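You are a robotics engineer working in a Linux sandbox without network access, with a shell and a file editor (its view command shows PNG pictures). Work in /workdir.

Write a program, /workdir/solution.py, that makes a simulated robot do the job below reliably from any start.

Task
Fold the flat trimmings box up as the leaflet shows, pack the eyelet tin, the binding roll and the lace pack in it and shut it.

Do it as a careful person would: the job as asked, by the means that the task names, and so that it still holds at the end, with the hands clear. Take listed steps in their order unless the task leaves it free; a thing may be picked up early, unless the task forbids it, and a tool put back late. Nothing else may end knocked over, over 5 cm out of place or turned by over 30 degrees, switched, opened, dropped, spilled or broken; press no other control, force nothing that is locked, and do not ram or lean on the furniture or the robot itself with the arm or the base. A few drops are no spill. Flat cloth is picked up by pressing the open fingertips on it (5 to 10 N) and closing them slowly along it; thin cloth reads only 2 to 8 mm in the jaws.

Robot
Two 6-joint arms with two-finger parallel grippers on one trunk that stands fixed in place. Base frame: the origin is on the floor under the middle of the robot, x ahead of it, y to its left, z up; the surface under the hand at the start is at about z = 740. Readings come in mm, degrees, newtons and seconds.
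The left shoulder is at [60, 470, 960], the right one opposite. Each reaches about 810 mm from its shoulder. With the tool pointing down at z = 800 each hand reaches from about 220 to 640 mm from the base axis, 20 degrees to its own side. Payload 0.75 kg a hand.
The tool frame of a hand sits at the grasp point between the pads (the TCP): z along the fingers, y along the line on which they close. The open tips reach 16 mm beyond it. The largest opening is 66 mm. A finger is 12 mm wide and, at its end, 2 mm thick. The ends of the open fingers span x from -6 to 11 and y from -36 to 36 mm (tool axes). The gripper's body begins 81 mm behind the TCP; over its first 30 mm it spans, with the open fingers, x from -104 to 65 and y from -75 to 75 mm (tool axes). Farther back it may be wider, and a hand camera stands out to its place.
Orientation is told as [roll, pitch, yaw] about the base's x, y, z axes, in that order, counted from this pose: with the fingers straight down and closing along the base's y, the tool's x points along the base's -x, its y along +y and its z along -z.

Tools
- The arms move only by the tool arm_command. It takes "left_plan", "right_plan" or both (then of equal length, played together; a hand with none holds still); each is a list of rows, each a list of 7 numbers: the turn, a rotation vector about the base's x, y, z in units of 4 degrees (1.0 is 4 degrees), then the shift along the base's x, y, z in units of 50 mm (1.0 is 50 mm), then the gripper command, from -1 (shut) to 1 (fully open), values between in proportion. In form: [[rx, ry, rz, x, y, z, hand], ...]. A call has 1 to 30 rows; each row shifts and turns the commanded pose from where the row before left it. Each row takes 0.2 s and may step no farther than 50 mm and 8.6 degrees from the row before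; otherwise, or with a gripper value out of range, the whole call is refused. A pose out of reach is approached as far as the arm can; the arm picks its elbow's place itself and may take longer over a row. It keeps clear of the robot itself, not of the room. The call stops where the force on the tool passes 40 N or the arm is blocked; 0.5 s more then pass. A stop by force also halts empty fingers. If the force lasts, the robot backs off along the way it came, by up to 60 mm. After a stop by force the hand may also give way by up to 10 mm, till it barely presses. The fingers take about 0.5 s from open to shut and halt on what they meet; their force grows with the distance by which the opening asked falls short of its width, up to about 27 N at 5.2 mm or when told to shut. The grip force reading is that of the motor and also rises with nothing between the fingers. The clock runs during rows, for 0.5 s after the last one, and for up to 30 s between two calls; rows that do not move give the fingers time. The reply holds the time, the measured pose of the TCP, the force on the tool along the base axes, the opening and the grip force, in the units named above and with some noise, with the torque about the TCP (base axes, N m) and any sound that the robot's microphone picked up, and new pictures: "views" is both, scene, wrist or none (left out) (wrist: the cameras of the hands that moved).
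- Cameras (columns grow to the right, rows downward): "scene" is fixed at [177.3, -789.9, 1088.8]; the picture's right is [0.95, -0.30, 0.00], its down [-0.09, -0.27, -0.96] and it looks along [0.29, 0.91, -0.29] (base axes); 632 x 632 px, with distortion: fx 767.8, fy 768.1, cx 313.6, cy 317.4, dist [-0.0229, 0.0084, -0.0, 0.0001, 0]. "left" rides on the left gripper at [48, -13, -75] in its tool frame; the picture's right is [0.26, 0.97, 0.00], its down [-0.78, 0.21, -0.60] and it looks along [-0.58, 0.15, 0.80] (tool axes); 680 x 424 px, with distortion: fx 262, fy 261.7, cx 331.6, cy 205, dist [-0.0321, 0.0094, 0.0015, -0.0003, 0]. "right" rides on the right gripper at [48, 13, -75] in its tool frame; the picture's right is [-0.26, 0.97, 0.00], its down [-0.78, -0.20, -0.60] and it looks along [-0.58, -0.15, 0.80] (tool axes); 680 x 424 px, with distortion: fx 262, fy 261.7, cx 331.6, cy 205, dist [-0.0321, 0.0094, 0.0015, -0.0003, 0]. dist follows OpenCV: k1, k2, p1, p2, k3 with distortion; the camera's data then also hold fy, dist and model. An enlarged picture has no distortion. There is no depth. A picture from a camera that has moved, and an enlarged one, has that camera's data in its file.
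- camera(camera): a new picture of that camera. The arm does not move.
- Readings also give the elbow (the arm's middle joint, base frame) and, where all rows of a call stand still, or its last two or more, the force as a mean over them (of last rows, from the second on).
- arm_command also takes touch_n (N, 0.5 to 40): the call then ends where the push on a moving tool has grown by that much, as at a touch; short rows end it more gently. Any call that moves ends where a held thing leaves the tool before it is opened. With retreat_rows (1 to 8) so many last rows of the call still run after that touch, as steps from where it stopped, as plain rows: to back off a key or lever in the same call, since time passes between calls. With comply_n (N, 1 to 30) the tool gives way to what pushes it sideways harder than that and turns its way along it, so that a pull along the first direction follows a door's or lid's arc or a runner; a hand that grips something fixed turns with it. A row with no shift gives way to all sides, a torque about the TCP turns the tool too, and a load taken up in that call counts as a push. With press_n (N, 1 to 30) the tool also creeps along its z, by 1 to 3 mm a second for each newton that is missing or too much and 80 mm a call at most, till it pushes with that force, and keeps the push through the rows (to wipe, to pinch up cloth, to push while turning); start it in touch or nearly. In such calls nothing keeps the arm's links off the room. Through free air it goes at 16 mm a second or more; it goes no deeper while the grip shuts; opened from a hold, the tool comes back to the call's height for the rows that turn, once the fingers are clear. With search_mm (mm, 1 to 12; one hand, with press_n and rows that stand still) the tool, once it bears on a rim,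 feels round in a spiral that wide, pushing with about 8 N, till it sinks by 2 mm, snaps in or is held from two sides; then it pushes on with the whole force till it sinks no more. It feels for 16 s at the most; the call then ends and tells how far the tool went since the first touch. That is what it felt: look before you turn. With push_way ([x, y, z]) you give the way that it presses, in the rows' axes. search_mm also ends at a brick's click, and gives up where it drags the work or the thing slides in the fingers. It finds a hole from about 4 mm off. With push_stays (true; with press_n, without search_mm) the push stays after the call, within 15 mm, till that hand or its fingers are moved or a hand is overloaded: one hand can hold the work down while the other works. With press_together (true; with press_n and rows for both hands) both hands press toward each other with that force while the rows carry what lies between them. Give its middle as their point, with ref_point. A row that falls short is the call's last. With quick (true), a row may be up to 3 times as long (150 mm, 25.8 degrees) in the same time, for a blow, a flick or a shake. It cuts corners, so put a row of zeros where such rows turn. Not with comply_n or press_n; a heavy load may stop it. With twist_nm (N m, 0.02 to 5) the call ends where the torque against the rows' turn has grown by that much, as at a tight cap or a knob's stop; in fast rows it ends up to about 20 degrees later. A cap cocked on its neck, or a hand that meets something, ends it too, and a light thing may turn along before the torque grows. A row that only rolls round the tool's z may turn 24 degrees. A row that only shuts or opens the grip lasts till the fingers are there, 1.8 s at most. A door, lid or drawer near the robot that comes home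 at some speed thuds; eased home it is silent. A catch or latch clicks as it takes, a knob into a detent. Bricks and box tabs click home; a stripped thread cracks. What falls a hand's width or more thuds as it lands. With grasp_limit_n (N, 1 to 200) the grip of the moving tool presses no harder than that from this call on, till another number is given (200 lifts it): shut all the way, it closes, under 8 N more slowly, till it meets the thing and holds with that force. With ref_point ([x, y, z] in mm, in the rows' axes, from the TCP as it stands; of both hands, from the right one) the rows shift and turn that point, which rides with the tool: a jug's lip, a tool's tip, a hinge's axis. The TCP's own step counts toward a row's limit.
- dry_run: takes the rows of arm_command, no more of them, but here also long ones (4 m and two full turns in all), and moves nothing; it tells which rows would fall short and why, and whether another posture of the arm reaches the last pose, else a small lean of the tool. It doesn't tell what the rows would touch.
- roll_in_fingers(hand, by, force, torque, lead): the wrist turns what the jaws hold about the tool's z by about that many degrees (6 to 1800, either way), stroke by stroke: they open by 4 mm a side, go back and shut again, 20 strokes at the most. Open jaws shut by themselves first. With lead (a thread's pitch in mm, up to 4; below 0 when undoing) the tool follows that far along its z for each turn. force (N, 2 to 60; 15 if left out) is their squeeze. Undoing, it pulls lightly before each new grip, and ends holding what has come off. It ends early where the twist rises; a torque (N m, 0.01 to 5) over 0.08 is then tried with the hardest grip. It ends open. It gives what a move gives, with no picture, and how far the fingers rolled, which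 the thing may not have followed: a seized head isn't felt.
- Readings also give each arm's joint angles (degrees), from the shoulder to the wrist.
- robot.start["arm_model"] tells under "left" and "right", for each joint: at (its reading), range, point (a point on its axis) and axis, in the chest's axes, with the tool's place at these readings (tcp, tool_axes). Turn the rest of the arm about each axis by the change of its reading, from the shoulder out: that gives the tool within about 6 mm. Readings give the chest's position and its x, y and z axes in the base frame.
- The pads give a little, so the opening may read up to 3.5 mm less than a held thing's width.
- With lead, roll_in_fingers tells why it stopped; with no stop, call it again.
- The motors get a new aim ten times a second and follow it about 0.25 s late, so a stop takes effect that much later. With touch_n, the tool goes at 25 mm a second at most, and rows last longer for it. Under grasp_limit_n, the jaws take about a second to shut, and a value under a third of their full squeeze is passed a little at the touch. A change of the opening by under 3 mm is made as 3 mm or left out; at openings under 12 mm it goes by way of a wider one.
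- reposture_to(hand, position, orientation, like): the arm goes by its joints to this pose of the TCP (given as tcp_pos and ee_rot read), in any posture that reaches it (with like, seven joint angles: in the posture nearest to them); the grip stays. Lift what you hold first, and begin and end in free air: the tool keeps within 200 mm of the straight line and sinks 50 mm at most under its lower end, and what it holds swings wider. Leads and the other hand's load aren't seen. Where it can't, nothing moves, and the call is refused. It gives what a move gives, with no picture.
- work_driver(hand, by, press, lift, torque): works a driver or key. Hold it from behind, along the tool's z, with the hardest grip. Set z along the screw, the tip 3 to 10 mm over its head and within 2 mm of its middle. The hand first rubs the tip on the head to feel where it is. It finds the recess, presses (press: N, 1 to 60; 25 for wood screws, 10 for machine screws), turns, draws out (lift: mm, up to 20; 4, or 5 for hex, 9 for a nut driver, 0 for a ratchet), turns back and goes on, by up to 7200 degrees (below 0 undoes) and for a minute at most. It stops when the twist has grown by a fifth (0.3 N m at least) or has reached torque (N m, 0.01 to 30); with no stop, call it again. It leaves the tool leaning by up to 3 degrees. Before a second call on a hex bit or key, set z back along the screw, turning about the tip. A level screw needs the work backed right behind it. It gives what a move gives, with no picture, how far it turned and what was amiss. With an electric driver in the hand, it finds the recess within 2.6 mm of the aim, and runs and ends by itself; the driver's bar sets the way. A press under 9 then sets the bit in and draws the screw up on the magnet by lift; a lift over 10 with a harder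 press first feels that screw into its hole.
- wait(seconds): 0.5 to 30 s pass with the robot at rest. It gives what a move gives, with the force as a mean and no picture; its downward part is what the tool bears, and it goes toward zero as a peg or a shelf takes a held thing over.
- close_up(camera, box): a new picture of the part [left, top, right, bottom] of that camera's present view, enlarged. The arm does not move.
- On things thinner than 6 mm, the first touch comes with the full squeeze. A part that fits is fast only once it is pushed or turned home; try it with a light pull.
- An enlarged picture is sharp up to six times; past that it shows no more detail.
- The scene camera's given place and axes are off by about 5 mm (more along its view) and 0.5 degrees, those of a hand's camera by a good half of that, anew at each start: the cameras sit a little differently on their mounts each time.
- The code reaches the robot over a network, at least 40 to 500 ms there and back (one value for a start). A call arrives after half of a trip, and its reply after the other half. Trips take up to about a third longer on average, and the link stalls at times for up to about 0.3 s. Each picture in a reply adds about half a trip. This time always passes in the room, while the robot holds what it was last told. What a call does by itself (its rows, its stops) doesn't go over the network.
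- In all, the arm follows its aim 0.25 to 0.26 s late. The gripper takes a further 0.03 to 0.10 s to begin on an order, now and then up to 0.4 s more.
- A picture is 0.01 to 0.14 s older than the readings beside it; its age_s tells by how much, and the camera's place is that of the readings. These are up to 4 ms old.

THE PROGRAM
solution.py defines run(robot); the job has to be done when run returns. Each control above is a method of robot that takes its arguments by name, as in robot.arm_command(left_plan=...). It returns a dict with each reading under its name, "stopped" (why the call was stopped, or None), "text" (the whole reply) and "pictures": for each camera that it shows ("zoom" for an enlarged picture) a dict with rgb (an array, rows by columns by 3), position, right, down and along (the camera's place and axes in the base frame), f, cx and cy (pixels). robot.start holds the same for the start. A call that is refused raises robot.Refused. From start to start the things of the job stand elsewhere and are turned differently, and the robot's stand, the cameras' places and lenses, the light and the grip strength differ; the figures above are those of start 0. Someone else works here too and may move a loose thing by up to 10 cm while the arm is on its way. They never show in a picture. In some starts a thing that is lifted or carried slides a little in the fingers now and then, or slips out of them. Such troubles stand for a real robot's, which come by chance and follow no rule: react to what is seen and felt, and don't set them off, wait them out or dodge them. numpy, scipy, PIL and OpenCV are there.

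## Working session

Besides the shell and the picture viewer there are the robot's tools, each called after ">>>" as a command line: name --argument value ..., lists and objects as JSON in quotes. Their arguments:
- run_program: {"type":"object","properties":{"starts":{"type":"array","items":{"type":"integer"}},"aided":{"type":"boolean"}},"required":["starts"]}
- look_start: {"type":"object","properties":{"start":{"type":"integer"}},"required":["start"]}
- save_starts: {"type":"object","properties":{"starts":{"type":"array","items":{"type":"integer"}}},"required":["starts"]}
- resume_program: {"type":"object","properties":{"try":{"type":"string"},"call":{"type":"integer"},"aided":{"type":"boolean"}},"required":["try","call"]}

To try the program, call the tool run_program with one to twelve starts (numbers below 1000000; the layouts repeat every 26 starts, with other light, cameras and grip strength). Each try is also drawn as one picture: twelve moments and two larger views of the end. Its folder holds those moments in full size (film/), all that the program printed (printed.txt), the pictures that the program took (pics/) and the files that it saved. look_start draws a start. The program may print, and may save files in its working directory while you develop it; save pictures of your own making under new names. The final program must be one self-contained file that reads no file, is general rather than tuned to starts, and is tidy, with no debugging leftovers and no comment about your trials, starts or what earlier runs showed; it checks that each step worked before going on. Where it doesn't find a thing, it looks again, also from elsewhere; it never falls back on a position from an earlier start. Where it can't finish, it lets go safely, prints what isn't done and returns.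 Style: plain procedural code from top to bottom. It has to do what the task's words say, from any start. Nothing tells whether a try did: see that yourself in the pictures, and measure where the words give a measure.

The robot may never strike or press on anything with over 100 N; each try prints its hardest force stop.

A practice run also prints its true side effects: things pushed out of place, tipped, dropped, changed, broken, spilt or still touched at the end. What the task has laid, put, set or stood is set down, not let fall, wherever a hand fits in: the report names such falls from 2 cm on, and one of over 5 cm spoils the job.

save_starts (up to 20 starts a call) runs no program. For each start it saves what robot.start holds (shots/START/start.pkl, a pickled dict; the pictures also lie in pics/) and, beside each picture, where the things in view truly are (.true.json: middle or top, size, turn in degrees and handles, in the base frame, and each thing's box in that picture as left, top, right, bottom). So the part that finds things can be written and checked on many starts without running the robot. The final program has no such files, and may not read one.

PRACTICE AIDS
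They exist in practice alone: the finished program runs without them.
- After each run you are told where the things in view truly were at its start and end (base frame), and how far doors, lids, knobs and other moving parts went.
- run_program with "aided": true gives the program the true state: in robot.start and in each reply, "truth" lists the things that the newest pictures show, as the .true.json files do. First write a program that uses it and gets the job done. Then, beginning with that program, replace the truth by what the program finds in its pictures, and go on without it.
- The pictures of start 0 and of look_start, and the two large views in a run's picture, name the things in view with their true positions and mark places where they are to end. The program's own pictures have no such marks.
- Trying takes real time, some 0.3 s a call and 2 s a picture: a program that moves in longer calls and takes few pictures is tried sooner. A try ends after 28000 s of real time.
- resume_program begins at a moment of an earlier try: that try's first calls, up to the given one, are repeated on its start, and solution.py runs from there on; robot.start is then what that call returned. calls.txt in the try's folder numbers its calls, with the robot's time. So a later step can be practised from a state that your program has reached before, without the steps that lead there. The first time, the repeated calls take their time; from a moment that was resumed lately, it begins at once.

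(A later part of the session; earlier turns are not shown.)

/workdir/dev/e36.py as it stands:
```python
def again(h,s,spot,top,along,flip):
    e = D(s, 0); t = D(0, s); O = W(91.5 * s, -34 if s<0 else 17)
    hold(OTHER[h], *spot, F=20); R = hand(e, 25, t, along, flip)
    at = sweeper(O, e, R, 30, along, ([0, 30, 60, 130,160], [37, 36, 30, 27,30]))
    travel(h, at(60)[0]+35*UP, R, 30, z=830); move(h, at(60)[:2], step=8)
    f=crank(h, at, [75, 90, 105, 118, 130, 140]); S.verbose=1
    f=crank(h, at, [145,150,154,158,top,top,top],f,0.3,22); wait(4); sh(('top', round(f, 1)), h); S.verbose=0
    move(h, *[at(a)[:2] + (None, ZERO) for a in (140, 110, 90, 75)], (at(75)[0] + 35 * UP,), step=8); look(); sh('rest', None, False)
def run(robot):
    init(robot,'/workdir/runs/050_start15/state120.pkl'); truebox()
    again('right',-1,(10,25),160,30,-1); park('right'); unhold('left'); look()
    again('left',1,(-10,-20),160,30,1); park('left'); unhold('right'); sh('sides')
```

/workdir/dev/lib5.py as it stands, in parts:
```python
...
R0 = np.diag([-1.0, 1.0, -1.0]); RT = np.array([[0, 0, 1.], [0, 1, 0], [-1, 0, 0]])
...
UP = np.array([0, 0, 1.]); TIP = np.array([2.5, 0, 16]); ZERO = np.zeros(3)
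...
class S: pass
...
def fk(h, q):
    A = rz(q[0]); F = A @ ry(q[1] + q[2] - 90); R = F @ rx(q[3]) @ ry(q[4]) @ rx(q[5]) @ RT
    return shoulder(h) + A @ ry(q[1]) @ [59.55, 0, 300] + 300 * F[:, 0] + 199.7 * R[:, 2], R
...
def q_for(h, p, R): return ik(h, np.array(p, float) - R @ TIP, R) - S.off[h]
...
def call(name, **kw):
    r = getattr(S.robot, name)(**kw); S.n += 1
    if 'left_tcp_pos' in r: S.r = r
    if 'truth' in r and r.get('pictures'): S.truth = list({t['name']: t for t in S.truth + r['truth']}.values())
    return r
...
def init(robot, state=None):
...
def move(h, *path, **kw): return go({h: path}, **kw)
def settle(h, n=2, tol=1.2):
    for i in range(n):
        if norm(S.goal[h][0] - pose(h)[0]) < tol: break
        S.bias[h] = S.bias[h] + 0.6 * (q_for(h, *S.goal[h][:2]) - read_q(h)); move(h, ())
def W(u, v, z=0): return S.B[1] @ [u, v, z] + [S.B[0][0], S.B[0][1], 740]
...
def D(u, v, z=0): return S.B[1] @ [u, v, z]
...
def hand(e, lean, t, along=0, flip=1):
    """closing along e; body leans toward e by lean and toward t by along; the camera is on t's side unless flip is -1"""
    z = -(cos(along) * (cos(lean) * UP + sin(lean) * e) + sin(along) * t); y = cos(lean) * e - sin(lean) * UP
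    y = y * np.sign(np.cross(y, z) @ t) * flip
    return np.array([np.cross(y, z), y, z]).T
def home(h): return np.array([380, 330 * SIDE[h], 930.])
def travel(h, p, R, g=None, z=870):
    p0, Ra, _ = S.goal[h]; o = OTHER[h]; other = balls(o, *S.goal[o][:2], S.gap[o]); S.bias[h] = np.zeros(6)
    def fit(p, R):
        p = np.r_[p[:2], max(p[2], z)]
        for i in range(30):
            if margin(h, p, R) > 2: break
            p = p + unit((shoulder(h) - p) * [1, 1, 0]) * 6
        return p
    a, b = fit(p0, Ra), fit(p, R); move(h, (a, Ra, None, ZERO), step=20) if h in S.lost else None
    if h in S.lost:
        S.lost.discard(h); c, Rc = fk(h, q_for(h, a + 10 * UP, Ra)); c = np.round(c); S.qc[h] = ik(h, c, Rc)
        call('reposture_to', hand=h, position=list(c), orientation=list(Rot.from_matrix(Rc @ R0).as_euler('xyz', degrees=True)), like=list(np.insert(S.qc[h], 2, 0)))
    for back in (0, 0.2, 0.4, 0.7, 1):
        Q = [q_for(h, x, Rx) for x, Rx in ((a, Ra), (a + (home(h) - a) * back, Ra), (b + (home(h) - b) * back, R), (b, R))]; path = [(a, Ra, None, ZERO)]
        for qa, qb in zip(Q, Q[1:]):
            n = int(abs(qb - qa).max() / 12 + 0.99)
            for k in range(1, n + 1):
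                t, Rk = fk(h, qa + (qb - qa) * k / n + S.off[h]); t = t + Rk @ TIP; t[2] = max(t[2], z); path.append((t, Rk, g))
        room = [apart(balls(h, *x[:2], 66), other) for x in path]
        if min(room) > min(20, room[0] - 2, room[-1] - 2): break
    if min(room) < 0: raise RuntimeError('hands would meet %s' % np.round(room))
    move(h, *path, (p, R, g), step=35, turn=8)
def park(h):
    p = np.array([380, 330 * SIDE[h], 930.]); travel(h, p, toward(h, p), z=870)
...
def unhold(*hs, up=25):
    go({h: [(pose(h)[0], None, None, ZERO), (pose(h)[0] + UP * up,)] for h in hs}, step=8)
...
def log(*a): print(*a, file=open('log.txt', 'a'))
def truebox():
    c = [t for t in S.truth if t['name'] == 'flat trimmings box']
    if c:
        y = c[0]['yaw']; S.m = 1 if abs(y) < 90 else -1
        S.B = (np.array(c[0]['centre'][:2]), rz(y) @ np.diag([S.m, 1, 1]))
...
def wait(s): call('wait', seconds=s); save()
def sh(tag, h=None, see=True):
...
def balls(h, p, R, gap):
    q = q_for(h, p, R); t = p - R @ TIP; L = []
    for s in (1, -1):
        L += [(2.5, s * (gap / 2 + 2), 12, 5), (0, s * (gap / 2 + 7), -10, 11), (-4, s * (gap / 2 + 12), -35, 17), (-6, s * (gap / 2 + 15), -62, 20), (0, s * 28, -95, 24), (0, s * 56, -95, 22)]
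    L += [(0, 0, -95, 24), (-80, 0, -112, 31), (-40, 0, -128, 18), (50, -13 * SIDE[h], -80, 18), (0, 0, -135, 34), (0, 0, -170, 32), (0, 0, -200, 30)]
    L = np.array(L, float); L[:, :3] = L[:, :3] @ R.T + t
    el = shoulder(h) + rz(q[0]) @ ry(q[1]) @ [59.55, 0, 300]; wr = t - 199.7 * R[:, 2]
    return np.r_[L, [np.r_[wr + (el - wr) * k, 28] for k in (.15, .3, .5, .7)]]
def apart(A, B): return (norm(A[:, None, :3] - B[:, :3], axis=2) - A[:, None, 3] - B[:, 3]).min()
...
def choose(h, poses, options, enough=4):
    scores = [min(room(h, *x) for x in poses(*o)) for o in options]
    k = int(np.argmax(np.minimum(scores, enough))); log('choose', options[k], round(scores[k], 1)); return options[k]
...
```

>>> resume_program --try "050_start15" --call 120 --aided true

```text
start 15: the program crashed; ended at 263 s after 33 calls; force stops 1, the hardest at 42 N; side effects: none; picture: runs/057_start15/film.png
truly, at the start (base frame, mm): flat trimmings box middle [474.0, -16.0, 741.0], turned -10.0 degrees; eyelet tin middle [379.0, 342.0, 748.0], turned -113.0 degrees; flat trimmings box inside top [475.0, -15.0, 743.0], turned -10.0 degrees; binding roll middle [629.0, 287.0, 748.0], turned 77.0 degrees; lace pack middle [426.0, -299.0, 748.0], turned 54.0 degrees; flat trimmings box lid flap middle [517.0, 238.0, 741.0], turned to 0.0 degrees (shut 90.0, open 0.0); flat trimmings box left lid wing middle [402.0, 177.0, 741.0], turned to 0.0 degrees (shut 90.0, open 0.0); flat trimmings box left front ear middle [348.0, -89.0, 741.0], turned to -0.0 degrees (shut 90.0, open 0.0); flat trimmings box lid middle [504.0, 158.0, 741.0], turned to 0.0 degrees (shut 90.0, open 0.0); flat trimmings box left side middle [363.0, 2.0, 741.0], turned to 0.0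 degrees (shut 90.0, open 0.0); flat trimmings box front wall middle [459.0, -106.0, 741.0], turned to -0.0 degrees (shut 90.0, open 0.0); flat trimmings box wall top middle [455.0, -130.0, 741.0], turned to -0.0 degrees (shut 90.0, open 0.0); flat trimmings box inner wall middle [451.0, -154.0, 741.0], turned to 0.0 degrees (shut 90.0, open 0.0); flat trimmings box left back ear middle [378.0, 91.0, 741.0], turned to 0.0 degrees (shut 90.0, open 0.0); flat trimmings box back wall middle [489.0, 73.0, 741.0], turned to -0.0 degrees (shut 90.0, open 0.0); flat trimmings box right lid wing middle [606.0, 143.0, 741.0], turned to 0.0 degrees (shut 90.0, open 0.0)
truly, at the end (base frame, mm): flat trimmings box middle [393.0, 7.0, 742.0], turned 20.0 degrees; eyelet tin middle [379.0, 342.0, 748.0], turned -113.0 degrees; flat trimmings box inside top [392.0, 9.0, 743.0], turned 20.0 degrees; binding roll middle [629.0, 287.0, 748.0], turned 77.0 degrees; lace pack middle [426.0, -299.0, 748.0], turned 54.0 degrees; flat trimmings box right side middle [481.0, 40.0, 763.0], turned to 81.7 degrees (shut 90.0, open 0.0); flat trimmings box right front ear middle [514.0, -47.0, 763.0], turned to -0.7 degrees (shut 90.0, open 0.0); flat trimmings box front wall middle [424.0, -78.0, 742.0], turned to 0.1 degrees (shut 90.0, open 0.0); flat trimmings box wall top middle [433.0, -101.0, 742.0], turned to -0.0 degrees (shut 90.0, open 0.0); flat trimmings box left side middle [305.0, -25.0, 763.0], turned to 85.9 degrees (shut 90.0, open 0.0); flat trimmings box inner wall middle [442.0, -124.0, 742.0], turned to -0.0 degrees (shut 90.0, open 0.0); flat trimmings box left front ear middle [332.0, -114.0, 762.0], turned to -12.5 degrees (shut 90.0, open 0.0); flat trimmings box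 right back ear middle [450.0, 125.0, 763.0], turned to -0.8 degrees (shut 90.0, open 0.0); flat trimmings box back wall middle [361.0, 92.0, 742.0], turned to -0.0 degrees (shut 90.0, open 0.0); flat trimmings box left back ear middle [269.0, 57.0, 762.0], turned to -12.5 degrees (shut 90.0, open 0.0); flat trimmings box lid middle [331.0, 172.0, 742.0], turned to 0.0 degrees (shut 90.0, open 0.0)
truly, parts that move: flat trimmings box lid flap turns from 90 (shut) to 0 (open) degrees: 0 at the start, 0 to 0 on the way, -0 at the end; flat trimmings box left lid wing turns from 90 (shut) to 0 (open) degrees: 0 at the start, 0 to 0 on the way, -0 at the end; flat trimmings box left front ear turns from 90 (shut) to 0 (open) degrees: -0 at the start, -12.5 to -0 on the way, -12.5 at the end; flat trimmings box lid turns from 90 (shut) to 0 (open) degrees: 0 at the start, 0 to 0 on the way, 0 at the end; flat trimmings box left side turns from 90 (shut) to 0 (open) degrees: 0 at the start, 0 to 86.1 on the way, 85.9 at the end; flat trimmings box front wall turns from 90 (shut) to 0 (open) degrees: -0 at the start, -0 to 0.1 on the way, 0.1 at the end; flat trimmings box wall top turns from 90 (shut) to 0 (open) degrees: -0 at the start, -0 to -0 on the way, -0 at the end; flat trimmings box inner wall turns from 90 (shut) to 0 (open) degrees: 0 at the start, 0 to 0 on the way, -0 at the end
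Traceback (most recent call last):
  File "solution.py", line 317, in run
    again('left',1,(-10,-20),160,30,1); park('left'); unhold('right'); sh('sides')
    ~~~~~^^^^^^^^^^^^^^^^^^^^^^^^^^^^^
  File "solution.py", line 308, in again
    hold(OTHER[h], *spot, F=20); R = hand(e, 25, t, along, flip)
    ~~~~^^^^^^^^^^^^^^^^^^^^^^^
  File "solution.py", line 154, in hold
    travel(h, p + UP * 25, R, 0); move(h, (p, R), (None, None, None, -F * UP), step=6)
    ~~~~~~^^^^^^^^^^^^^^^^^^^^^^
  File "solution.py", line 148, in travel
    if min(room) < 0: raise RuntimeError('hands would meet %s' % np.round(room))
                      ^^^^^^^^^^^^^^^^^^^^^^^^^^^^^^^^^^^^^^^^^^^^^^^^^^^^^^^^^^
RuntimeError: hands would meet [237. 146.  57. -24.]
```

```bash
cd /workdir; cat $(ls -d runs/* | tail -1)/log.txt | sed 's/array//g;s/np.float64//g'
```

```text
STOP stopped in row 3 (left hand): the force on the tool passed its limit at 42 N (the readings are from after the stop) (hand on the other arm); the commanded pose is now the measured one
132 (145, (7.6)) r [  4.3 -58.3  38.1] [-22.8 -61.9  25.8] err [ 5.  -6.1  4.2] g 30.0 0.0 rs=82 lfe=-12 ls=86 lbe=-12 [393   7 742  20   0]
134 (150, (7.9)) r [  5.8 -58.9  32.6] [-21.3 -62.7  20.3] err [ 4.6 -7.1  0.3] g 30.0 0.1 rs=82 lfe=-12 ls=86 lbe=-12 [393   7 742  20   0]
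136 (154, (7.8)) r [  6.1 -58.9  30.1] [-21.  -62.6  17.8] err [ 3.6 -7.3 -0.7] g 30.0 0.0 rs=82 lfe=-12 ls=86 lbe=-12 [393   7 742  20   0]
138 (158, (8.3)) r [  6.8 -58.6  28.9] [-20.3 -62.4  16.6] err [ 3.1 -7.2 -0.4] g 30.0 0.1 rs=82 lfe=-12 ls=86 lbe=-12 [393   7 742  20   0]
140 (160, (7.6)) r [  8.1 -58.5  27.3] [-19.  -62.3  15.1] err [ 3.7 -7.3 -1. ] g 30.0 0.0 rs=82 lfe=-12 ls=86 lbe=-12 [393   7 742  20   0]
142 (160, (6.4)) r [  7.5 -57.4  27.1] [-19.6 -61.4  14.9] err [ 3.1 -6.3 -1.2] g 30.0 0.1 rs=82 lfe=-12 ls=86 lbe=-12 [393   7 742  20   0]
144 (160, (5.3)) r [  6.5 -56.8  26.9] [-20.7 -60.8  14.9] err [ 2.1 -5.7 -1.3] g 30.0 0.1 rs=82 lfe=-12 ls=86 lbe=-12 [393   7 742  20   0]
146 ('top', (5.3)) r [  6.8 -56.   27.8] [-20.3 -60.   15.7] err [ 2.4 -4.8 -0.5] g 30.0 0.0 rs=82 lfe=-12 ls=86 lbe=-12 [393   7 742  20   0]
148 rest rs=82 lfe=-12 ls=86 lbe=-12 [393   7 742  20   0]
```

```bash
cd /workdir/dev; python3 - <<'E'
s=open('lib5.py').read()
s=s.replace("room = [apart(balls(h, *x[:2], 66), other) for x in path]","room = [apart(balls(h, *x[:2], 66), other) for x in path + [(p, R)]]")
open('lib5.py','w').write(s)
s=open('e36.py').read()
s=s.replace("truebox()\n    again('right'","truebox(); park('right')\n    again('right'")
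open('e36.py','w').write(s)
E
cat lib5.py e36.py > ../solution.py
```

```text
(no output)
```

>>> resume_program --try "050_start15" --call 120 --aided true

```text
start 15: the program crashed; ended at 263 s after 32 calls; force stops 0; side effects: none; picture: runs/058_start15/film.png
truly, at the start (base frame, mm): flat trimmings box middle [474.0, -16.0, 741.0], turned -10.0 degrees; eyelet tin middle [379.0, 342.0, 748.0], turned -113.0 degrees; flat trimmings box inside top [475.0, -15.0, 743.0], turned -10.0 degrees; binding roll middle [629.0, 287.0, 748.0], turned 77.0 degrees; lace pack middle [426.0, -299.0, 748.0], turned 54.0 degrees; flat trimmings box lid flap middle [517.0, 238.0, 741.0], turned to 0.0 degrees (shut 90.0, open 0.0); flat trimmings box left lid wing middle [402.0, 177.0, 741.0], turned to 0.0 degrees (shut 90.0, open 0.0); flat trimmings box left front ear middle [348.0, -89.0, 741.0], turned to -0.0 degrees (shut 90.0, open 0.0); flat trimmings box lid middle [504.0, 158.0, 741.0], turned to 0.0 degrees (shut 90.0, open 0.0); flat trimmings box left side middle [363.0, 2.0, 741.0], turned to 0.0 degrees (shut 90.0, open 0.0); flat trimmings box front wall middle [459.0, -106.0, 741.0], turned to -0.0 degrees (shut 90.0, open 0.0); flat trimmings box wall top middle [455.0, -130.0, 741.0], turned to -0.0 degrees (shut 90.0, open 0.0); flat trimmings box inner wall middle [451.0, -154.0, 741.0], turned to 0.0 degrees (shut 90.0, open 0.0); flat trimmings box left back ear middle [378.0, 91.0, 741.0], turned to 0.0 degrees (shut 90.0, open 0.0); flat trimmings box back wall middle [489.0, 73.0, 741.0], turned to -0.0 degrees (shut 90.0, open 0.0); flat trimmings box right lid wing middle [606.0, 143.0, 741.0], turned to 0.0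 degrees (shut 90.0, open 0.0)
truly, at the end (base frame, mm): flat trimmings box middle [430.0, 9.0, 741.0], turned 30.0 degrees; eyelet tin middle [379.0, 342.0, 748.0], turned -113.0 degrees; flat trimmings box inside top [429.0, 11.0, 743.0], turned 30.0 degrees; binding roll middle [629.0, 287.0, 748.0], turned 77.0 degrees; lace pack middle [426.0, -299.0, 748.0], turned 54.0 degrees; flat trimmings box back wall middle [385.0, 88.0, 742.0], turned to 0.0 degrees (shut 90.0, open 0.0); flat trimmings box right side middle [512.0, 56.0, 763.0], turned to 82.0 degrees (shut 90.0, open 0.0); flat trimmings box right back ear middle [467.0, 135.0, 763.0], turned to -0.8 degrees (shut 90.0, open 0.0); flat trimmings box left side middle [351.0, -35.0, 763.0], turned to 93.3 degrees (shut 90.0, open 0.0); flat trimmings box left back ear middle [296.0, 31.0, 764.0], turned to -37.0 degrees (shut 90.0, open 0.0); flat trimmings box front wall middle [475.0, -69.0, 742.0], turned to 0.1 degrees (shut 90.0, open 0.0); flat trimmings box lid middle [342.0, 162.0, 742.0], turned to -0.1 degrees (shut 90.0, open 0.0); flat trimmings box right front ear middle [558.0, -24.0, 763.0], turned to -0.6 degrees (shut 90.0, open 0.0); flat trimmings box wall top middle [487.0, -91.0, 742.0], turned to -0.0 degrees (shut 90.0, open 0.0); flat trimmings box left front ear middle [383.0, -119.0, 764.0], turned to -32.8 degrees (shut 90.0, open 0.0); flat trimmings box inner wall middle [499.0, -112.0, 742.0], turned to -0.0 degrees (shut 90.0, open 0.0)
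truly, parts that move: flat trimmings box lid flap turns from 90 (shut) to 0 (open) degrees: 0 at the start, 0 to 0 on the way, -0 at the end; flat trimmings box left lid wing turns from 90 (shut) to 0 (open) degrees: 0 at the start, 0 to 0 on the way, -0 at the end; flat trimmings box left front ear turns from 90 (shut) to 0 (open) degrees: -0 at the start, -32.8 to -0 on the way, -32.8 at the end; flat trimmings box lid turns from 90 (shut) to 0 (open) degrees: 0 at the start, -0.1 to 0 on the way, -0.1 at the end; flat trimmings box left side turns from 90 (shut) to 0 (open) degrees: 0 at the start, 0 to 157 on the way, 93.3 at the end; flat trimmings box front wall turns from 90 (shut) to 0 (open) degrees: -0 at the start, -0 to 0.1 on the way, 0.1 at the end; flat trimmings box wall top turns from 90 (shut) to 0 (open) degrees: -0 at the start, -0 to -0 on the way, -0 at the end; flat trimmings box inner wall turns from 90 (shut) to 0 (open) degrees: 0 at the start, 0 to 0 on the way, -0 at the end
Traceback (most recent call last):
  File "solution.py", line 317, in run
    again('left',1,(-10,-20),160,30,1); park('left'); unhold('right'); sh('sides')
    ~~~~~^^^^^^^^^^^^^^^^^^^^^^^^^^^^^
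  File "solution.py", line 308, in again
    hold(OTHER[h], *spot, F=20); R = hand(e, 25, t, along, flip)
    ~~~~^^^^^^^^^^^^^^^^^^^^^^^
  File "solution.py", line 154, in hold
    travel(h, p + UP * 25, R, 0); move(h, (p, R), (None, None, None, -F * UP), step=6)
    ~~~~~~^^^^^^^^^^^^^^^^^^^^^^
  File "solution.py", line 148, in travel
    if min(room) < 0: raise RuntimeError('hands would meet %s' % np.round(room))
                      ^^^^^^^^^^^^^^^^^^^^^^^^^^^^^^^^^^^^^^^^^^^^^^^^^^^^^^^^^^
RuntimeError: hands would meet [267. 173.  73.  11. -52.]
```

```bash
cd /workdir; cat $(ls -d runs/* | tail -1)/log.txt | sed 's/array//g;s/np.float64//g'
```

```text
133 (145, (6.3)) r [-43.8 -34.3  33. ] [-71.5 -34.2  20.3] err [-2.2 -0.3 -1.1] g 30.5 1.1 rs=82 lfe=-12 ls=143 lbe=-19 [430   8 741  29   0]
135 (150, (8.4)) r [-43.3 -34.3  31.8] [-71.2 -33.7  19. ] err [-2.7 -0.1 -0.8] g 30.7 1.3 rs=82 lfe=-12 ls=146 lbe=-28 [430   9 741  30   0]
137 (154, (10.3)) r [-42.2 -34.3  30.7] [-70.3 -33.7  17.8] err [-3.  -0.1 -0.4] g 30.9 1.8 rs=82 lfe=-12 ls=149 lbe=-36 [430   9 741  30   0]
139 (158, (11.0)) r [-40.9 -34.5  27.4] [-68.4 -33.8  14.9] err [-2.8 -0.2 -1.9] g 30.2 0.5 rs=82 lfe=-12 ls=156 lbe=-64 [430   9 741  30   0]
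141 (160, (11.1)) r [-40.1 -34.5  26.8] [-68.  -33.7  14.3] err [-2.8 -0.1 -1.7] g 30.6 1.8 rs=82 lfe=-12 ls=157 lbe=-66 [430   9 741  30   0]
143 (160, (10.8)) r [-40.4 -34.5  26.7] [-68.  -33.7  14.4] err [-2.9 -0.1 -1.7] g 30.2 0.4 rs=82 lfe=-12 ls=157 lbe=-67 [430   9 741  30   0]
145 (160, (10.5)) r [-39.6 -34.4  27.4] [-68.  -33.7  14.5] err [-2.5 -0.  -1.3] g 31.2 2.2 rs=82 lfe=-12 ls=157 lbe=-66 [430   9 741  30   0]
147 ('top', (10.5)) r [-40.  -34.3  27.3] [-67.8 -33.6  14.7] err [-2.6  0.  -1.3] g 30.5 0.7 rs=82 lfe=-12 ls=156 lbe=-66 [430   9 741  30   0]
149 rest rs=82 lfe=-12 ls=93 lbe=-37 [430   9 741  30   0]
```

```bash
cd /workdir/dev; cat > e37.py <<'E'
def run(robot):
    init(robot,'/workdir/runs/054_start15/state314.pkl'); truebox()
    move('right',(None,None,0),(),grasp_limit_n=6); sh('loose','right')
    unhold('left'); h='left'; e=D(0,1); p=W(62,-64.5,51)
    o=choose(h,lambda l,a,f:[(p,hand(e,l,D(1,0),a,f)),(p,hand(e,l,D(1,0),a,f))],[(l,a,f) for l in (20,30,35,40,45) for a in (0,10,20,30,-10) for f in (1,-1)],2)
    R=hand(e,o[0],D(1,0),*o[1:])
    travel(h,p-25*R[:,2],R,0,z=830); settle(h); move(h,(p+3*UP,R),step=5); settle(h); sh('over',h)
    for F in (5,10,15,20,25,30):
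        move(h,(p,R,0,-F*UP),()); sh(F,h)
    call('camera',camera='left'); call('camera',camera='right')
    move('right',(None,None,0),(),grasp_limit_n=200); sh('tight','right')
    unhold('left'); sh('up','right'); move('right',(None,None,30),()); sh('open','right')
E
cat lib5.py e37.py > ../solution.py
```

```text
(no output)
```

>>> resume_program --try "054_start15" --call 314 --aided true

```text
start 15: the program crashed; ended at 538 s after 3 calls; force stops 0; side effects: trim box front is still touched; trim box inner is still touched; picture: runs/059_start15/film.png
truly, at the start (base frame, mm): flat trimmings box middle [474.0, -16.0, 741.0], turned -10.0 degrees; eyelet tin middle [379.0, 342.0, 748.0], turned -113.0 degrees; flat trimmings box inside top [475.0, -15.0, 743.0], turned -10.0 degrees; binding roll middle [629.0, 287.0, 748.0], turned 77.0 degrees; lace pack middle [426.0, -299.0, 748.0], turned 54.0 degrees; flat trimmings box lid flap middle [517.0, 238.0, 741.0], turned to 0.0 degrees (shut 90.0, open 0.0); flat trimmings box left lid wing middle [402.0, 177.0, 741.0], turned to 0.0 degrees (shut 90.0, open 0.0); flat trimmings box left front ear middle [348.0, -89.0, 741.0], turned to -0.0 degrees (shut 90.0, open 0.0); flat trimmings box lid middle [504.0, 158.0, 741.0], turned to 0.0 degrees (shut 90.0, open 0.0); flat trimmings box left side middle [363.0, 2.0, 741.0], turned to 0.0 degrees (shut 90.0, open 0.0); flat trimmings box front wall middle [459.0, -106.0, 741.0], turned to -0.0 degrees (shut 90.0, open 0.0); flat trimmings box wall top middle [455.0, -130.0, 741.0], turned to -0.0 degrees (shut 90.0, open 0.0); flat trimmings box inner wall middle [451.0, -154.0, 741.0], turned to 0.0 degrees (shut 90.0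, open 0.0); flat trimmings box left back ear middle [378.0, 91.0, 741.0], turned to 0.0 degrees (shut 90.0, open 0.0); flat trimmings box back wall middle [489.0, 73.0, 741.0], turned to -0.0 degrees (shut 90.0, open 0.0); flat trimmings box right lid wing middle [606.0, 143.0, 741.0], turned to 0.0 degrees (shut 90.0, open 0.0)
truly, at the end (base frame, mm): flat trimmings box middle [431.0, 1.0, 741.0], turned 29.0 degrees; eyelet tin middle [379.0, 342.0, 748.0], turned -113.0 degrees; flat trimmings box inside top [430.0, 3.0, 743.0], turned 29.0 degrees; binding roll middle [629.0, 287.0, 748.0], turned 77.0 degrees; flat trimmings box inner wall middle [459.0, -50.0, 769.0], turned to 122.9 degrees (shut 90.0, open 0.0); flat trimmings box wall top middle [463.0, -57.0, 787.0], turned to 43.5 degrees (shut 90.0, open 0.0); flat trimmings box front wall middle [464.0, -59.0, 763.0], turned to 90.5 degrees (shut 90.0, open 0.0); flat trimmings box back wall middle [387.0, 81.0, 742.0], turned to 0.1 degrees (shut 90.0, open 0.0); flat trimmings box left front ear middle [405.0, -88.0, 764.0], turned to 89.9 degrees (shut 90.0, open 0.0); flat trimmings box right back ear middle [458.0, 94.0, 764.0], turned to 83.4 degrees (shut 90.0, open 0.0); flat trimmings box left back ear middle [337.0, 30.0, 764.0], turned to 79.6 degrees (shut 90.0, open 0.0); flat trimmings box right side middle [512.0, 46.0, 763.0], turned to 87.1 degrees (shut 90.0, open 0.0); flat trimmings box left side middle [349.0, -43.0, 763.0], turned to 87.1 degrees (shut 90.0, open 0.0); flat trimmings box lid middle [346.0, 156.0, 742.0], turned to -0.2 degrees (shut 90.0, open 0.0); flat trimmings box right lid wing middle [435.0, 208.0, 742.0], turned to 0.1 degrees (shut 90.0, open 0.0);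 flat trimmings box left lid wing middle [254.0, 109.0, 742.0], turned to -0.0 degrees (shut 90.0, open 0.0)
truly, parts that move: flat trimmings box lid flap turns from 90 (shut) to 0 (open) degrees: 0 at the start, 0 to 0.1 on the way, 0.1 at the end; flat trimmings box left lid wing turns from 90 (shut) to 0 (open) degrees: 0 at the start, 0 to 0 on the way, -0 at the end; flat trimmings box left front ear turns from 90 (shut) to 0 (open) degrees: -0 at the start, -0 to 105.7 on the way, 89.9 at the end; flat trimmings box lid turns from 90 (shut) to 0 (open) degrees: 0 at the start, -0.2 to 0 on the way, -0.2 at the end; flat trimmings box left side turns from 90 (shut) to 0 (open) degrees: 0 at the start, 0 to 87.1 on the way, 87.1 at the end; flat trimmings box front wall turns from 90 (shut) to 0 (open) degrees: -0 at the start, -0.2 to 92.5 on the way, 90.5 at the end; flat trimmings box wall top turns from 90 (shut) to 0 (open) degrees: -0 at the start, -0.4 to 43.5 on the way, 43.5 at the end; flat trimmings box inner wall turns from 90 (shut) to 0 (open) degrees: 0 at the start, 0 to 127.6 on the way, 122.9 at the end
Traceback (most recent call last):
  File "solution.py", line 312, in run
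    travel(h,p-25*R[:,2],R,0,z=830); settle(h); move(h,(p+3*UP,R),step=5); settle(h); sh('over',h)
    ~~~~~~^^^^^^^^^^^^^^^^^^^^^^^^^
  File "solution.py", line 149, in travel
    move(h, *path, (p, R, g), step=35, turn=8)
    ~~~~^^^^^^^^^^^^^^^^^^^^^^^^^^^^^^^^^^^^^^
  File "solution.py", line 111, in move
    def move(h, *path, **kw): return go({h: path}, **kw)
                                     ~~^^^^^^^^^^^^^^^^^
  File "solution.py", line 91, in go
    if (c < QLO).any() or (c > QHI).any() or margin(h, pk, Rk) < -50: raise RuntimeError('limit %s %s %s' % (h, c, pk))
                                                                      ^^^^^^^^^^^^^^^^^^^^^^^^^^^^^^^^^^^^^^^^^^^^^^^^^
RuntimeError: limit left [   2.5    1.5  122.9  -51.4   65.8 -175.9] [380. 330. 930.]
```

```bash
cd /workdir; cat $(ls -d runs/* | tail -1)/log.txt | sed 's/array//g;s/np.float64//g'
```

```text
316 loose r [  1.9 -55.   21. ] [  1.9 -69.4  20.9] err [0.5 3.1 0.9] g 14.4 6.0 rfe=90 rbe=83 rs=87 fw=90 wt=43 iw=123 lfe=90 ls=87 lbe=80 [431   1 741  29   0]
choose (40, 20, 1) 3.3
```

```bash
cd /workdir/dev; python3 - <<'E'
s=open('lib5.py').read()
a=s.index("    for back in (0, 0.2, 0.4, 0.7, 1):"); b=s.index("def park(h):")
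s=s[:a]+'''    qa, qb = q_for(h, a, Ra), q_for(h, b, R); qh = q_for(h, home(h), R0); best = None
    for back in (0, 0.1, 0.2, 0.4, 0.7, 1):
        Q = [qa] + [q + back * (qh - q) * [1, 1, 1, 0, 0, 0] for q in (qa, qb)] + [qb]; path = [(a, Ra, None, ZERO)]
        for q0, q1 in zip(Q, Q[1:]):
            n = int(abs(q1 - q0).max() / 10 + 0.99)
            for k in range(1, n + 1):
                t, Rk = fk(h, q0 + (q1 - q0) * k / n + S.off[h]); path.append((t + Rk @ TIP, Rk, g))
        room = [apart(balls(h, *x[:2], 66), other) for x in path]
        score = min(min(room) - min(20, room[0] - 2, room[-1] - 2), min(x[0][2] for x in path) - z + 12)
        if best is None or score > best[0]: best = score, path, min(room)
        if score >= 0: break
    score, path, room = best
    if min(room, apart(balls(h, p, R, S.gap[h] if g is None else g), other)) < 0: raise RuntimeError('hands would meet %s' % room)
    move(h, *path, (p, R, g), step=35, turn=8)
'''+s[b:]
s=s.replace("apart(balls(h, *x[:2], 66), other) for x in path]\n        score","apart(balls(h, *x[:2], max(S.gap[h], g or 0)), other) for x in path]\n        score")
open('lib5.py','w').write(s)
E
cat lib5.py e37.py > ../solution.py
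```

```text
(no output)
```

>>> resume_program --try "054_start15" --call 314 --aided true

```text
start 15: the program ran to its end; ended at 572 s after 31 calls; force stops 0; side effects: trim box inner is still touched; picture: runs/060_start15/film.png
truly, at the start (base frame, mm): flat trimmings box middle [474.0, -16.0, 741.0], turned -10.0 degrees; eyelet tin middle [379.0, 342.0, 748.0], turned -113.0 degrees; flat trimmings box inside top [475.0, -15.0, 743.0], turned -10.0 degrees; binding roll middle [629.0, 287.0, 748.0], turned 77.0 degrees; lace pack middle [426.0, -299.0, 748.0], turned 54.0 degrees; flat trimmings box lid flap middle [517.0, 238.0, 741.0], turned to 0.0 degrees (shut 90.0, open 0.0); flat trimmings box left lid wing middle [402.0, 177.0, 741.0], turned to 0.0 degrees (shut 90.0, open 0.0); flat trimmings box left front ear middle [348.0, -89.0, 741.0], turned to -0.0 degrees (shut 90.0, open 0.0); flat trimmings box lid middle [504.0, 158.0, 741.0], turned to 0.0 degrees (shut 90.0, open 0.0); flat trimmings box left side middle [363.0, 2.0, 741.0], turned to 0.0 degrees (shut 90.0, open 0.0); flat trimmings box front wall middle [459.0, -106.0, 741.0], turned to -0.0 degrees (shut 90.0, open 0.0); flat trimmings box wall top middle [455.0, -130.0, 741.0], turned to -0.0 degrees (shut 90.0, open 0.0); flat trimmings box inner wall middle [451.0, -154.0, 741.0], turned to 0.0 degrees (shut 90.0, open 0.0); flat trimmings box left back ear middle [378.0, 91.0, 741.0], turned to 0.0 degrees (shut 90.0, open 0.0); flat trimmings box back wall middle [489.0, 73.0, 741.0], turned to -0.0 degrees (shut 90.0, open 0.0); flat trimmings box right lid wing middle [606.0, 143.0, 741.0], turned to 0.0 degrees (shut 90.0, open 0.0)
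truly, at the end (base frame, mm): flat trimmings box middle [432.0, -3.0, 741.0], turned 30.0 degrees; eyelet tin middle [379.0, 342.0, 748.0], turned -113.0 degrees; flat trimmings box inside top [431.0, -2.0, 743.0], turned 30.0 degrees; binding roll middle [629.0, 287.0, 748.0], turned 77.0 degrees; lace pack middle [426.0, -299.0, 748.0], turned 54.0 degrees; flat trimmings box inner wall middle [459.0, -51.0, 772.0], turned to 101.3 degrees (shut 90.0, open 0.0); flat trimmings box wall top middle [466.0, -63.0, 787.0], turned to 45.2 degrees (shut 90.0, open 0.0); flat trimmings box front wall middle [467.0, -64.0, 763.0], turned to 86.9 degrees (shut 90.0, open 0.0); flat trimmings box right front ear middle [522.0, -28.0, 764.0], turned to 89.2 degrees (shut 90.0, open 0.0); flat trimmings box right side middle [512.0, 42.0, 763.0], turned to 87.5 degrees (shut 90.0, open 0.0); flat trimmings box right back ear middle [457.0, 90.0, 764.0], turned to 83.3 degrees (shut 90.0, open 0.0); flat trimmings box left side middle [352.0, -49.0, 763.0], turned to 87.6 degrees (shut 90.0, open 0.0); flat trimmings box left back ear middle [338.0, 23.0, 764.0], turned to 79.5 degrees (shut 90.0, open 0.0); flat trimmings box back wall middle [387.0, 75.0, 741.0], turned to 0.0 degrees (shut 90.0, open 0.0); flat trimmings box right lid wing middle [433.0, 203.0, 742.0], turned to 0.1 degrees (shut 90.0, open 0.0); flat trimmings box lid middle [344.0, 149.0, 741.0], turned to -0.0 degrees (shut 90.0, open 0.0)
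truly, parts that move: flat trimmings box lid flap turns from 90 (shut) to 0 (open) degrees: 0 at the start, 0 to 0.1 on the way, 0 at the end; flat trimmings box left lid wing turns from 90 (shut) to 0 (open) degrees: 0 at the start, 0 to 0 on the way, -0 at the end; flat trimmings box left front ear turns from 90 (shut) to 0 (open) degrees: -0 at the start, -0 to 90 on the way, 90 at the end; flat trimmings box lid turns from 90 (shut) to 0 (open) degrees: 0 at the start, -0.2 to 0 on the way, -0 at the end; flat trimmings box left side turns from 90 (shut) to 0 (open) degrees: 0 at the start, 0 to 87.7 on the way, 87.6 at the end; flat trimmings box front wall turns from 90 (shut) to 0 (open) degrees: -0 at the start, -0 to 90.6 on the way, 86.9 at the end; flat trimmings box wall top turns from 90 (shut) to 0 (open) degrees: -0 at the start, -0 to 60.1 on the way, 45.2 at the end; flat trimmings box inner wall turns from 90 (shut) to 0 (open) degrees: 0 at the start, 0 to 124.1 on the way, 101.3 at the end
```

```bash
cd /workdir; cat $(ls -d runs/* | tail -1)/log.txt | sed 's/array//g;s/np.float64//g'
```

```text
316 loose r [  1.9 -55.   21. ] [  1.9 -69.4  20.9] err [0.5 3.1 0.9] g 14.4 6.0 rfe=90 rbe=83 rs=87 fw=90 wt=43 iw=123 lfe=90 ls=87 lbe=80 [431   1 741  29   0]
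choose (40, 20, 1) 3.3
325 over l [ 62.8 -65.5  54.2]  err [ 0.8 -1.   0.2] g 0.0 15.8 rfe=90 rbe=83 rs=87 fw=90 wt=44 iw=123 lfe=90 ls=87 lbe=80 [431   1 741  29   0]
327 5 l [ 62.2 -63.4  51.2]  err [0.2 1.1 0.2] g 0.0 15.4 rfe=90 rbe=83 rs=87 fw=90 wt=44 iw=123 lfe=90 ls=87 lbe=80 [431   1 742  29   0]
329 10 l [ 63.1 -62.6  50.3]  err [ 0.2  2.4 -0.7] g 0.0 15.8 rfe=90 rbe=83 rs=88 fw=90 wt=46 iw=123 lfe=90 ls=88 lbe=80 [430   1 741  29   0]
331 15 l [ 63.  -61.7  49.7]  err [ 0.1  3.2 -1.3] g 0.0 15.4 rfe=90 rbe=83 rs=88 fw=90 wt=51 iw=121 lfe=90 ls=88 lbe=80 [430   1 741  29   0]
333 20 l [ 55.9 -50.2  22.7]  err [ -6.1  14.3 -28.3] g 0.0 15.7 rfe=90 rbe=83 rs=88 fw=90 wt=60 iw=119 lfe=90 ls=88 lbe=80 [431   1 742  29   0]
335 25 l [ 54.4 -49.4  21.1]  err [ -7.6  15.1 -29.9] g 0.0 15.6 rfe=90 rbe=83 rs=88 fw=90 wt=60 iw=119 lfe=90 ls=88 lbe=80 [431   1 742  29   0]
337 30 l [ 54.5 -49.1  20.6]  err [ -7.5  15.4 -30.4] g 0.0 15.5 rfe=90 rbe=83 rs=88 fw=90 wt=60 iw=119 lfe=90 ls=88 lbe=80 [431   1 742  29   0]
341 tight r [  2.8 -61.8  20.3] [  2.8 -70.   20.3] err [ 0.6 -0.1  0.3] g 8.2 20.3 rfe=90 rbe=83 rs=88 fw=91 wt=60 iw=119 lfe=90 ls=88 lbe=80 [430   1 742  29   0]
343 up r [  2.1 -61.2  20.4] [  2.  -69.4  20.4] err [0.1 1.1 0.4] g 8.2 20.6 rfe=90 rbe=83 rs=88 fw=91 wt=60 iw=119 lfe=90 ls=88 lbe=80 [429   1 742  30   0]
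345 open r [  2.4 -42.9  20.9] [  1.9 -73.   20.8] err [0.8 3.4 0.8] g 30.2 0.4 rfe=89 rbe=83 rs=88 fw=87 wt=45 iw=101 lfe=90 ls=88 lbe=80 [432  -3 741  30   0]
```

```bash
cd /workdir/dev; cat > e38.py <<'E'
def run(robot):
    init(robot,'/workdir/runs/060_start15/state343.pkl'); truebox()
    park('left'); h='right'; e=D(0,-1); t=D(-1,0)
    for rep in range(2):
        move(h,(None,None,20),(),(W(0,-65.7,34),hand(e,12,t,20,1)),step=5); sh('reset',h)
        move(h,(None,None,0),(),()); sh('shut',h)
        for l in (6,0,-6,-12): move(h,(None,hand(e,l,t,20,1),0,-8*UP),()); sh(l,h)
    move(h,(None,hand(e,0,t,20,1),30,ZERO),()); sh('open','right')
E
cat lib5.py e38.py > ../solution.py
```

```text
(no output)
```

>>> resume_program --try "060_start15" --call 343 --aided true

```text
start 15: the program crashed; ended at 570 s after 0 calls; force stops 0; side effects: trim box front is still touched; trim box inner is still touched; picture: runs/061_start15/film.png
truly, at the start (base frame, mm): flat trimmings box middle [474.0, -16.0, 741.0], turned -10.0 degrees; eyelet tin middle [379.0, 342.0, 748.0], turned -113.0 degrees; flat trimmings box inside top [475.0, -15.0, 743.0], turned -10.0 degrees; binding roll middle [629.0, 287.0, 748.0], turned 77.0 degrees; lace pack middle [426.0, -299.0, 748.0], turned 54.0 degrees; flat trimmings box lid flap middle [517.0, 238.0, 741.0], turned to 0.0 degrees (shut 90.0, open 0.0); flat trimmings box left lid wing middle [402.0, 177.0, 741.0], turned to 0.0 degrees (shut 90.0, open 0.0); flat trimmings box left front ear middle [348.0, -89.0, 741.0], turned to -0.0 degrees (shut 90.0, open 0.0); flat trimmings box lid middle [504.0, 158.0, 741.0], turned to 0.0 degrees (shut 90.0, open 0.0); flat trimmings box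 left side middle [363.0, 2.0, 741.0], turned to 0.0 degrees (shut 90.0, open 0.0); flat trimmings box front wall middle [459.0, -106.0, 741.0], turned to -0.0 degrees (shut 90.0, open 0.0); flat trimmings box wall top middle [455.0, -130.0, 741.0], turned to -0.0 degrees (shut 90.0, open 0.0); flat trimmings box inner wall middle [451.0, -154.0, 741.0], turned to 0.0 degrees (shut 90.0, open 0.0); flat trimmings box left back ear middle [378.0, 91.0, 741.0], turned to 0.0 degrees (shut 90.0, open 0.0); flat trimmings box back wall middle [489.0, 73.0, 741.0], turned to -0.0 degrees (shut 90.0, open 0.0); flat trimmings box right lid wing middle [606.0, 143.0, 741.0], turned to 0.0 degrees (shut 90.0, open 0.0)
truly, at the end (base frame, mm): flat trimmings box middle [429.0, 1.0, 742.0], turned 30.0 degrees; eyelet tin middle [379.0, 342.0, 748.0], turned -113.0 degrees; flat trimmings box inside top [428.0, 3.0, 743.0], turned 30.0 degrees; binding roll middle [629.0, 287.0, 748.0], turned 77.0 degrees; lace pack middle [426.0, -299.0, 748.0], turned 54.0 degrees; flat trimmings box wall top middle [462.0, -56.0, 787.0], turned to 60.1 degrees (shut 90.0, open 0.0); flat trimmings box inner wall middle [460.0, -53.0, 767.0], turned to 119.3 degrees (shut 90.0, open 0.0); flat trimmings box front wall middle [463.0, -58.0, 764.0], turned to 90.6 degrees (shut 90.0, open 0.0); flat trimmings box right side middle [510.0, 47.0, 763.0], turned to 87.7 degrees (shut 90.0, open 0.0); flat trimmings box right back ear middle [455.0, 95.0, 764.0], turned to 83.4 degrees (shut 90.0, open 0.0); flat trimmings box left side middle [349.0, -44.0, 764.0], turned to 87.7 degrees (shut 90.0, open 0.0); flat trimmings box left back ear middle [335.0, 29.0, 765.0], turned to 79.6 degrees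 (shut 90.0, open 0.0); flat trimmings box back wall middle [384.0, 80.0, 742.0], turned to 0.0 degrees (shut 90.0, open 0.0); flat trimmings box right lid wing middle [431.0, 208.0, 742.0], turned to 0.1 degrees (shut 90.0, open 0.0); flat trimmings box lid middle [342.0, 155.0, 742.0], turned to 0.0 degrees (shut 90.0, open 0.0); flat trimmings box left lid wing middle [251.0, 106.0, 742.0], turned to -0.0 degrees (shut 90.0, open 0.0)
truly, parts that move: flat trimmings box lid flap turns from 90 (shut) to 0 (open) degrees: 0 at the start, 0 to 0.1 on the way, 0 at the end; flat trimmings box left lid wing turns from 90 (shut) to 0 (open) degrees: 0 at the start, 0 to 0 on the way, -0 at the end; flat trimmings box left front ear turns from 90 (shut) to 0 (open) degrees: -0 at the start, -0 to -0 on the way, -0 at the end; flat trimmings box lid turns from 90 (shut) to 0 (open) degrees: 0 at the start, -0.2 to 0 on the way, 0 at the end; flat trimmings box left side turns from 90 (shut) to 0 (open) degrees: 0 at the start, 0 to 87.7 on the way, 87.7 at the end; flat trimmings box front wall turns from 90 (shut) to 0 (open) degrees: -0 at the start, -0 to 90.6 on the way, 90.6 at the end; flat trimmings box wall top turns from 90 (shut) to 0 (open) degrees: -0 at the start, -0 to 60.1 on the way, 60.1 at the end; flat trimmings box inner wall turns from 90 (shut) to 0 (open) degrees: 0 at the start, 0 to 124.1 on the way, 119.3 at the end
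Traceback (most recent call last):
  File "solution.py", line 312, in run
    park('left'); h='right'; e=D(0,-1); t=D(-1,0)
    ~~~~^^^^^^^^
  File "solution.py", line 155, in park
    p = np.array([380, 330 * SIDE[h], 930.]); travel(h, p, toward(h, p), z=870)
                                              ~~~~~~^^^^^^^^^^^^^^^^^^^^^^^^^^^
  File "solution.py", line 152, in travel
    if min(room, apart(balls(h, p, R, S.gap[h] if g is None else g), other)) < 0: raise RuntimeError('hands would meet %s' % room)
                                                                                  ^^^^^^^^^^^^^^^^^^^^^^^^^^^^^^^^^^^^^^^^^^^^^^^^
RuntimeError: hands would meet -1.6179558091436874
```

```bash
cd /workdir; cat $(ls -d runs/* | tail -1)/log.txt | sed 's/array//g;s/np.float64//g'
```

```text
cat: runs/061_start15/log.txt: No such file or directory
```

```bash
cd /workdir/dev; sed -i "s/    park('left'); h='right'/    p,R=pose('left'); move('left',(p-80*R[:,2],)); park('left'); h='right'/" e38.py; cat lib5.py e38.py > ../solution.py
```

```text
(no output)
```

>>> resume_program --try "060_start15" --call 343 --aided true

```text
start 15: the program ran to its end; ended at 604 s after 29 calls; force stops 0; side effects: trim box front is still touched; trim box inner is still touched; picture: runs/062_start15/film.png
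truly, at the start (base frame, mm): flat trimmings box middle [474.0, -16.0, 741.0], turned -10.0 degrees; eyelet tin middle [379.0, 342.0, 748.0], turned -113.0 degrees; flat trimmings box inside top [475.0, -15.0, 743.0], turned -10.0 degrees; binding roll middle [629.0, 287.0, 748.0], turned 77.0 degrees; lace pack middle [426.0, -299.0, 748.0], turned 54.0 degrees; flat trimmings box lid flap middle [517.0, 238.0, 741.0], turned to 0.0 degrees (shut 90.0, open 0.0); flat trimmings box left lid wing middle [402.0, 177.0, 741.0], turned to 0.0 degrees (shut 90.0, open 0.0); flat trimmings box left front ear middle [348.0, -89.0, 741.0], turned to -0.0 degrees (shut 90.0, open 0.0); flat trimmings box lid middle [504.0, 158.0, 741.0], turned to 0.0 degrees (shut 90.0, open 0.0); flat trimmings box left side middle [363.0, 2.0, 741.0], turned to 0.0 degrees (shut 90.0, open 0.0); flat trimmings box front wall middle [459.0, -106.0, 741.0], turned to -0.0 degrees (shut 90.0, open 0.0); flat trimmings box wall top middle [455.0, -130.0, 741.0], turned to -0.0 degrees (shut 90.0, open 0.0); flat trimmings box inner wall middle [451.0, -154.0, 741.0], turned to 0.0 degrees (shut 90.0, open 0.0); flat trimmings box left back ear middle [378.0, 91.0, 741.0], turned to 0.0 degrees (shut 90.0, open 0.0); flat trimmings box back wall middle [489.0, 73.0, 741.0], turned to -0.0 degrees (shut 90.0, open 0.0); flat trimmings box right lid wing middle [606.0, 143.0, 741.0], turned to 0.0 degrees (shut 90.0, open 0.0)
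truly, at the end (base frame, mm): flat trimmings box middle [432.0, -9.0, 746.0], turned 31.0 degrees; eyelet tin middle [379.0, 342.0, 748.0], turned -113.0 degrees; flat trimmings box inside top [431.0, -8.0, 747.0], turned 31.0 degrees; binding roll middle [629.0, 287.0, 748.0], turned 77.0 degrees; lace pack middle [426.0, -299.0, 748.0], turned 54.0 degrees; flat trimmings box inner wall middle [458.0, -54.0, 781.0], turned to 96.0 degrees (shut 90.0, open 0.0); flat trimmings box wall top middle [466.0, -68.0, 794.0], turned to 43.3 degrees (shut 90.0, open 0.0); flat trimmings box front wall middle [468.0, -69.0, 770.0], turned to 86.0 degrees (shut 90.0, open 0.0); flat trimmings box right front ear middle [522.0, -32.0, 772.0], turned to 89.1 degrees (shut 90.0, open 0.0); flat trimmings box left side middle [352.0, -56.0, 766.0], turned to 87.6 degrees (shut 90.0, open 0.0); flat trimmings box right side middle [511.0, 39.0, 768.0], turned to 86.7 degrees (shut 90.0, open 0.0); flat trimmings box right back ear middle [455.0, 85.0, 766.0], turned to 83.2 degrees (shut 90.0, open 0.0); flat trimmings box left back ear middle [337.0, 17.0, 765.0], turned to 79.4 degrees (shut 90.0, open 0.0); flat trimmings box back wall middle [386.0, 69.0, 743.0], turned to 1.2 degrees (shut 90.0, open 0.0); flat trimmings box lid middle [342.0, 142.0, 742.0], turned to 0.8 degrees (shut 90.0, open 0.0); flat trimmings box lid flap middle [301.0, 212.0, 741.0], turned to 0.0 degrees (shut 90.0, open 0.0)
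truly, parts that move: flat trimmings box lid flap turns from 90 (shut) to 0 (open) degrees: 0 at the start, 0 to 0 on the way, 0 at the end; flat trimmings box left lid wing turns from 90 (shut) to 0 (open) degrees: 0 at the start, 0 to 0 on the way, 0 at the end; flat trimmings box left front ear turns from 90 (shut) to 0 (open) degrees: -0 at the start, -0 to -0 on the way, -0 at the end; flat trimmings box lid turns from 90 (shut) to 0 (open) degrees: 0 at the start, 0 to 0.8 on the way, 0.8 at the end; flat trimmings box left side turns from 90 (shut) to 0 (open) degrees: 0 at the start, 0 to 87.8 on the way, 87.6 at the end; flat trimmings box front wall turns from 90 (shut) to 0 (open) degrees: -0 at the start, -0 to 90.6 on the way, 86 at the end; flat trimmings box wall top turns from 90 (shut) to 0 (open) degrees: -0 at the start, -0 to 60.6 on the way, 43.3 at the end; flat trimmings box inner wall turns from 90 (shut) to 0 (open) degrees: 0 at the start, 0 to 120.5 on the way, 96 at the end
```

```bash
cd /workdir; cat $(ls -d runs/* | tail -1)/log.txt | sed 's/array//g;s/np.float64//g'
```

```text
348 reset r [  2.7 -52.4  34.8] [  2.7 -71.1  30.9] err [ 0.6 -1.7 -1.1] g 19.1 3.2 rfe=89 rbe=83 rs=88 fw=89 wt=47 iw=110 lfe=90 ls=88 lbe=80 [430  -5 750  30   2]
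350 shut r [  1.7 -64.2  33.1] [  1.8 -72.2  31.4] err [-0.6 -0.6 -1.7] g 8.2 20.5 rfe=90 rbe=83 rs=88 fw=91 wt=60 iw=120 lfe=90 ls=88 lbe=80 [427   2 766  29  11]
352 6 r [  2.  -63.2  22. ] [  2.  -71.3  21.2] err [ -5.7  -2.9 -12.4] g 8.2 19.6 rfe=90 rbe=83 rs=88 fw=91 wt=60 iw=120 lfe=90 ls=88 lbe=80 [423  -4 748  30   5]
354 0 r [  1.9 -61.5  21.7] [  2.  -69.7  21.7] err [ -6.5  -2.7 -12.3] g 8.2 20.2 rfe=90 rbe=83 rs=88 fw=91 wt=60 iw=119 lfe=90 ls=88 lbe=80 [424  -5 742  29   0]
356 -6 r [  2.8 -60.5  24. ] [  2.8 -69.1  24.9] err [-4.7 -2.4 -9.5] g 8.6 19.8 rfe=90 rbe=83 rs=88 fw=91 bw=2 wt=60 iw=119 lfe=90 ls=88 lbe=80 [425  -5 744  29   2]
358 -12 r [  2.1 -60.   25.6] [  1.9 -69.4  27.4] err [-3.1 -1.8 -7.5] g 9.6 19.7 rfe=90 rbe=83 rs=88 fw=91 bw=3 wt=60 iw=119 lfe=90 ls=88 lbe=80 [426  -4 745  30   3]
360 reset r [  3.3 -51.4  22.3] [  3.2 -71.7  18.3] err [ -6.6  -2.9 -13.7] g 20.7 1.8 rfe=89 rbe=83 rs=87 fw=89 wt=48 iw=108 lfe=90 ls=88 lbe=80 [424 -10 742  30   0]
362 shut r [  1.8 -64.1  21.4] [  1.9 -72.3  19.7] err [ -7.3  -2.6 -13.5] g 8.4 18.2 rfe=90 rbe=83 rs=87 fw=91 bw=-2 wt=59 iw=120 lfe=90 ls=88 lbe=79 [422  -3 754  29  10]
364 6 r [  2.1 -62.6  20.3] [  2.  -70.8  19.5] err [ -6.5  -1.8 -14.1] g 8.2 18.2 rfe=90 rbe=83 rs=88 fw=91 bw=-2 wt=60 iw=120 lfe=90 ls=88 lbe=79 [422  -4 747  30   5]
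366 0 r [  1.3 -61.1  22. ] [  1.3 -69.3  22. ] err [ -7.4  -2.5 -12. ] g 8.2 17.9 rfe=90 rbe=83 rs=88 fw=91 wt=60 iw=119 lfe=90 ls=88 lbe=79 [423  -6 743  30   1]
368 -6 r [  2.6 -61.   22.5] [  2.6 -69.5  23.4] err [ -4.9  -2.9 -11. ] g 8.6 18.9 rfe=90 rbe=83 rs=88 fw=91 bw=2 wt=60 iw=119 lfe=90 ls=88 lbe=79 [425  -5 744  29   2]
370 -12 r [  2.6 -60.2  24.9] [  2.4 -69.6  26.8] err [-4.  -2.4 -8.1] g 9.6 20.2 rfe=90 rbe=83 rs=88 fw=91 bw=3 wt=61 iw=119 lfe=90 ls=88 lbe=79 [425  -5 745  30   3]
372 open r [  2.4 -41.6  33.4] [  1.8 -71.8  33.3] err [ 0.7 -1.1 -0.6] g 30.2 1.0 rfe=89 rbe=83 rs=87 fw=86 wt=43 iw=96 lfe=90 ls=88 lbe=79 [432  -9 746  31   2]
```

```bash
cd /workdir/dev; tail -3 ../runs/056_start15/calls.txt | cut -c1-300; cat > e39.py <<'E'
def run(robot):
    log(robot.start['text'])
    r=robot.dry_run(right_plan=[[0,0,0,0,0,0,0.2]]); log(r)
    r=robot.dry_run(right_plan=[[0,0,0,20,0,0,0.2]]); log(r)
    r=robot.dry_run(right_plan=[[0,0,0,0,0,20,0.2]]); log(r)
    r=robot.wait(seconds=1); log(r['right_tcp_pos'],r['right_ee_rot'])
E
cat lib5.py e39.py > ../solution.py
```

```text
301 527.4 s arm_command
302 527.6 s camera
303 529.3 s arm_command
```

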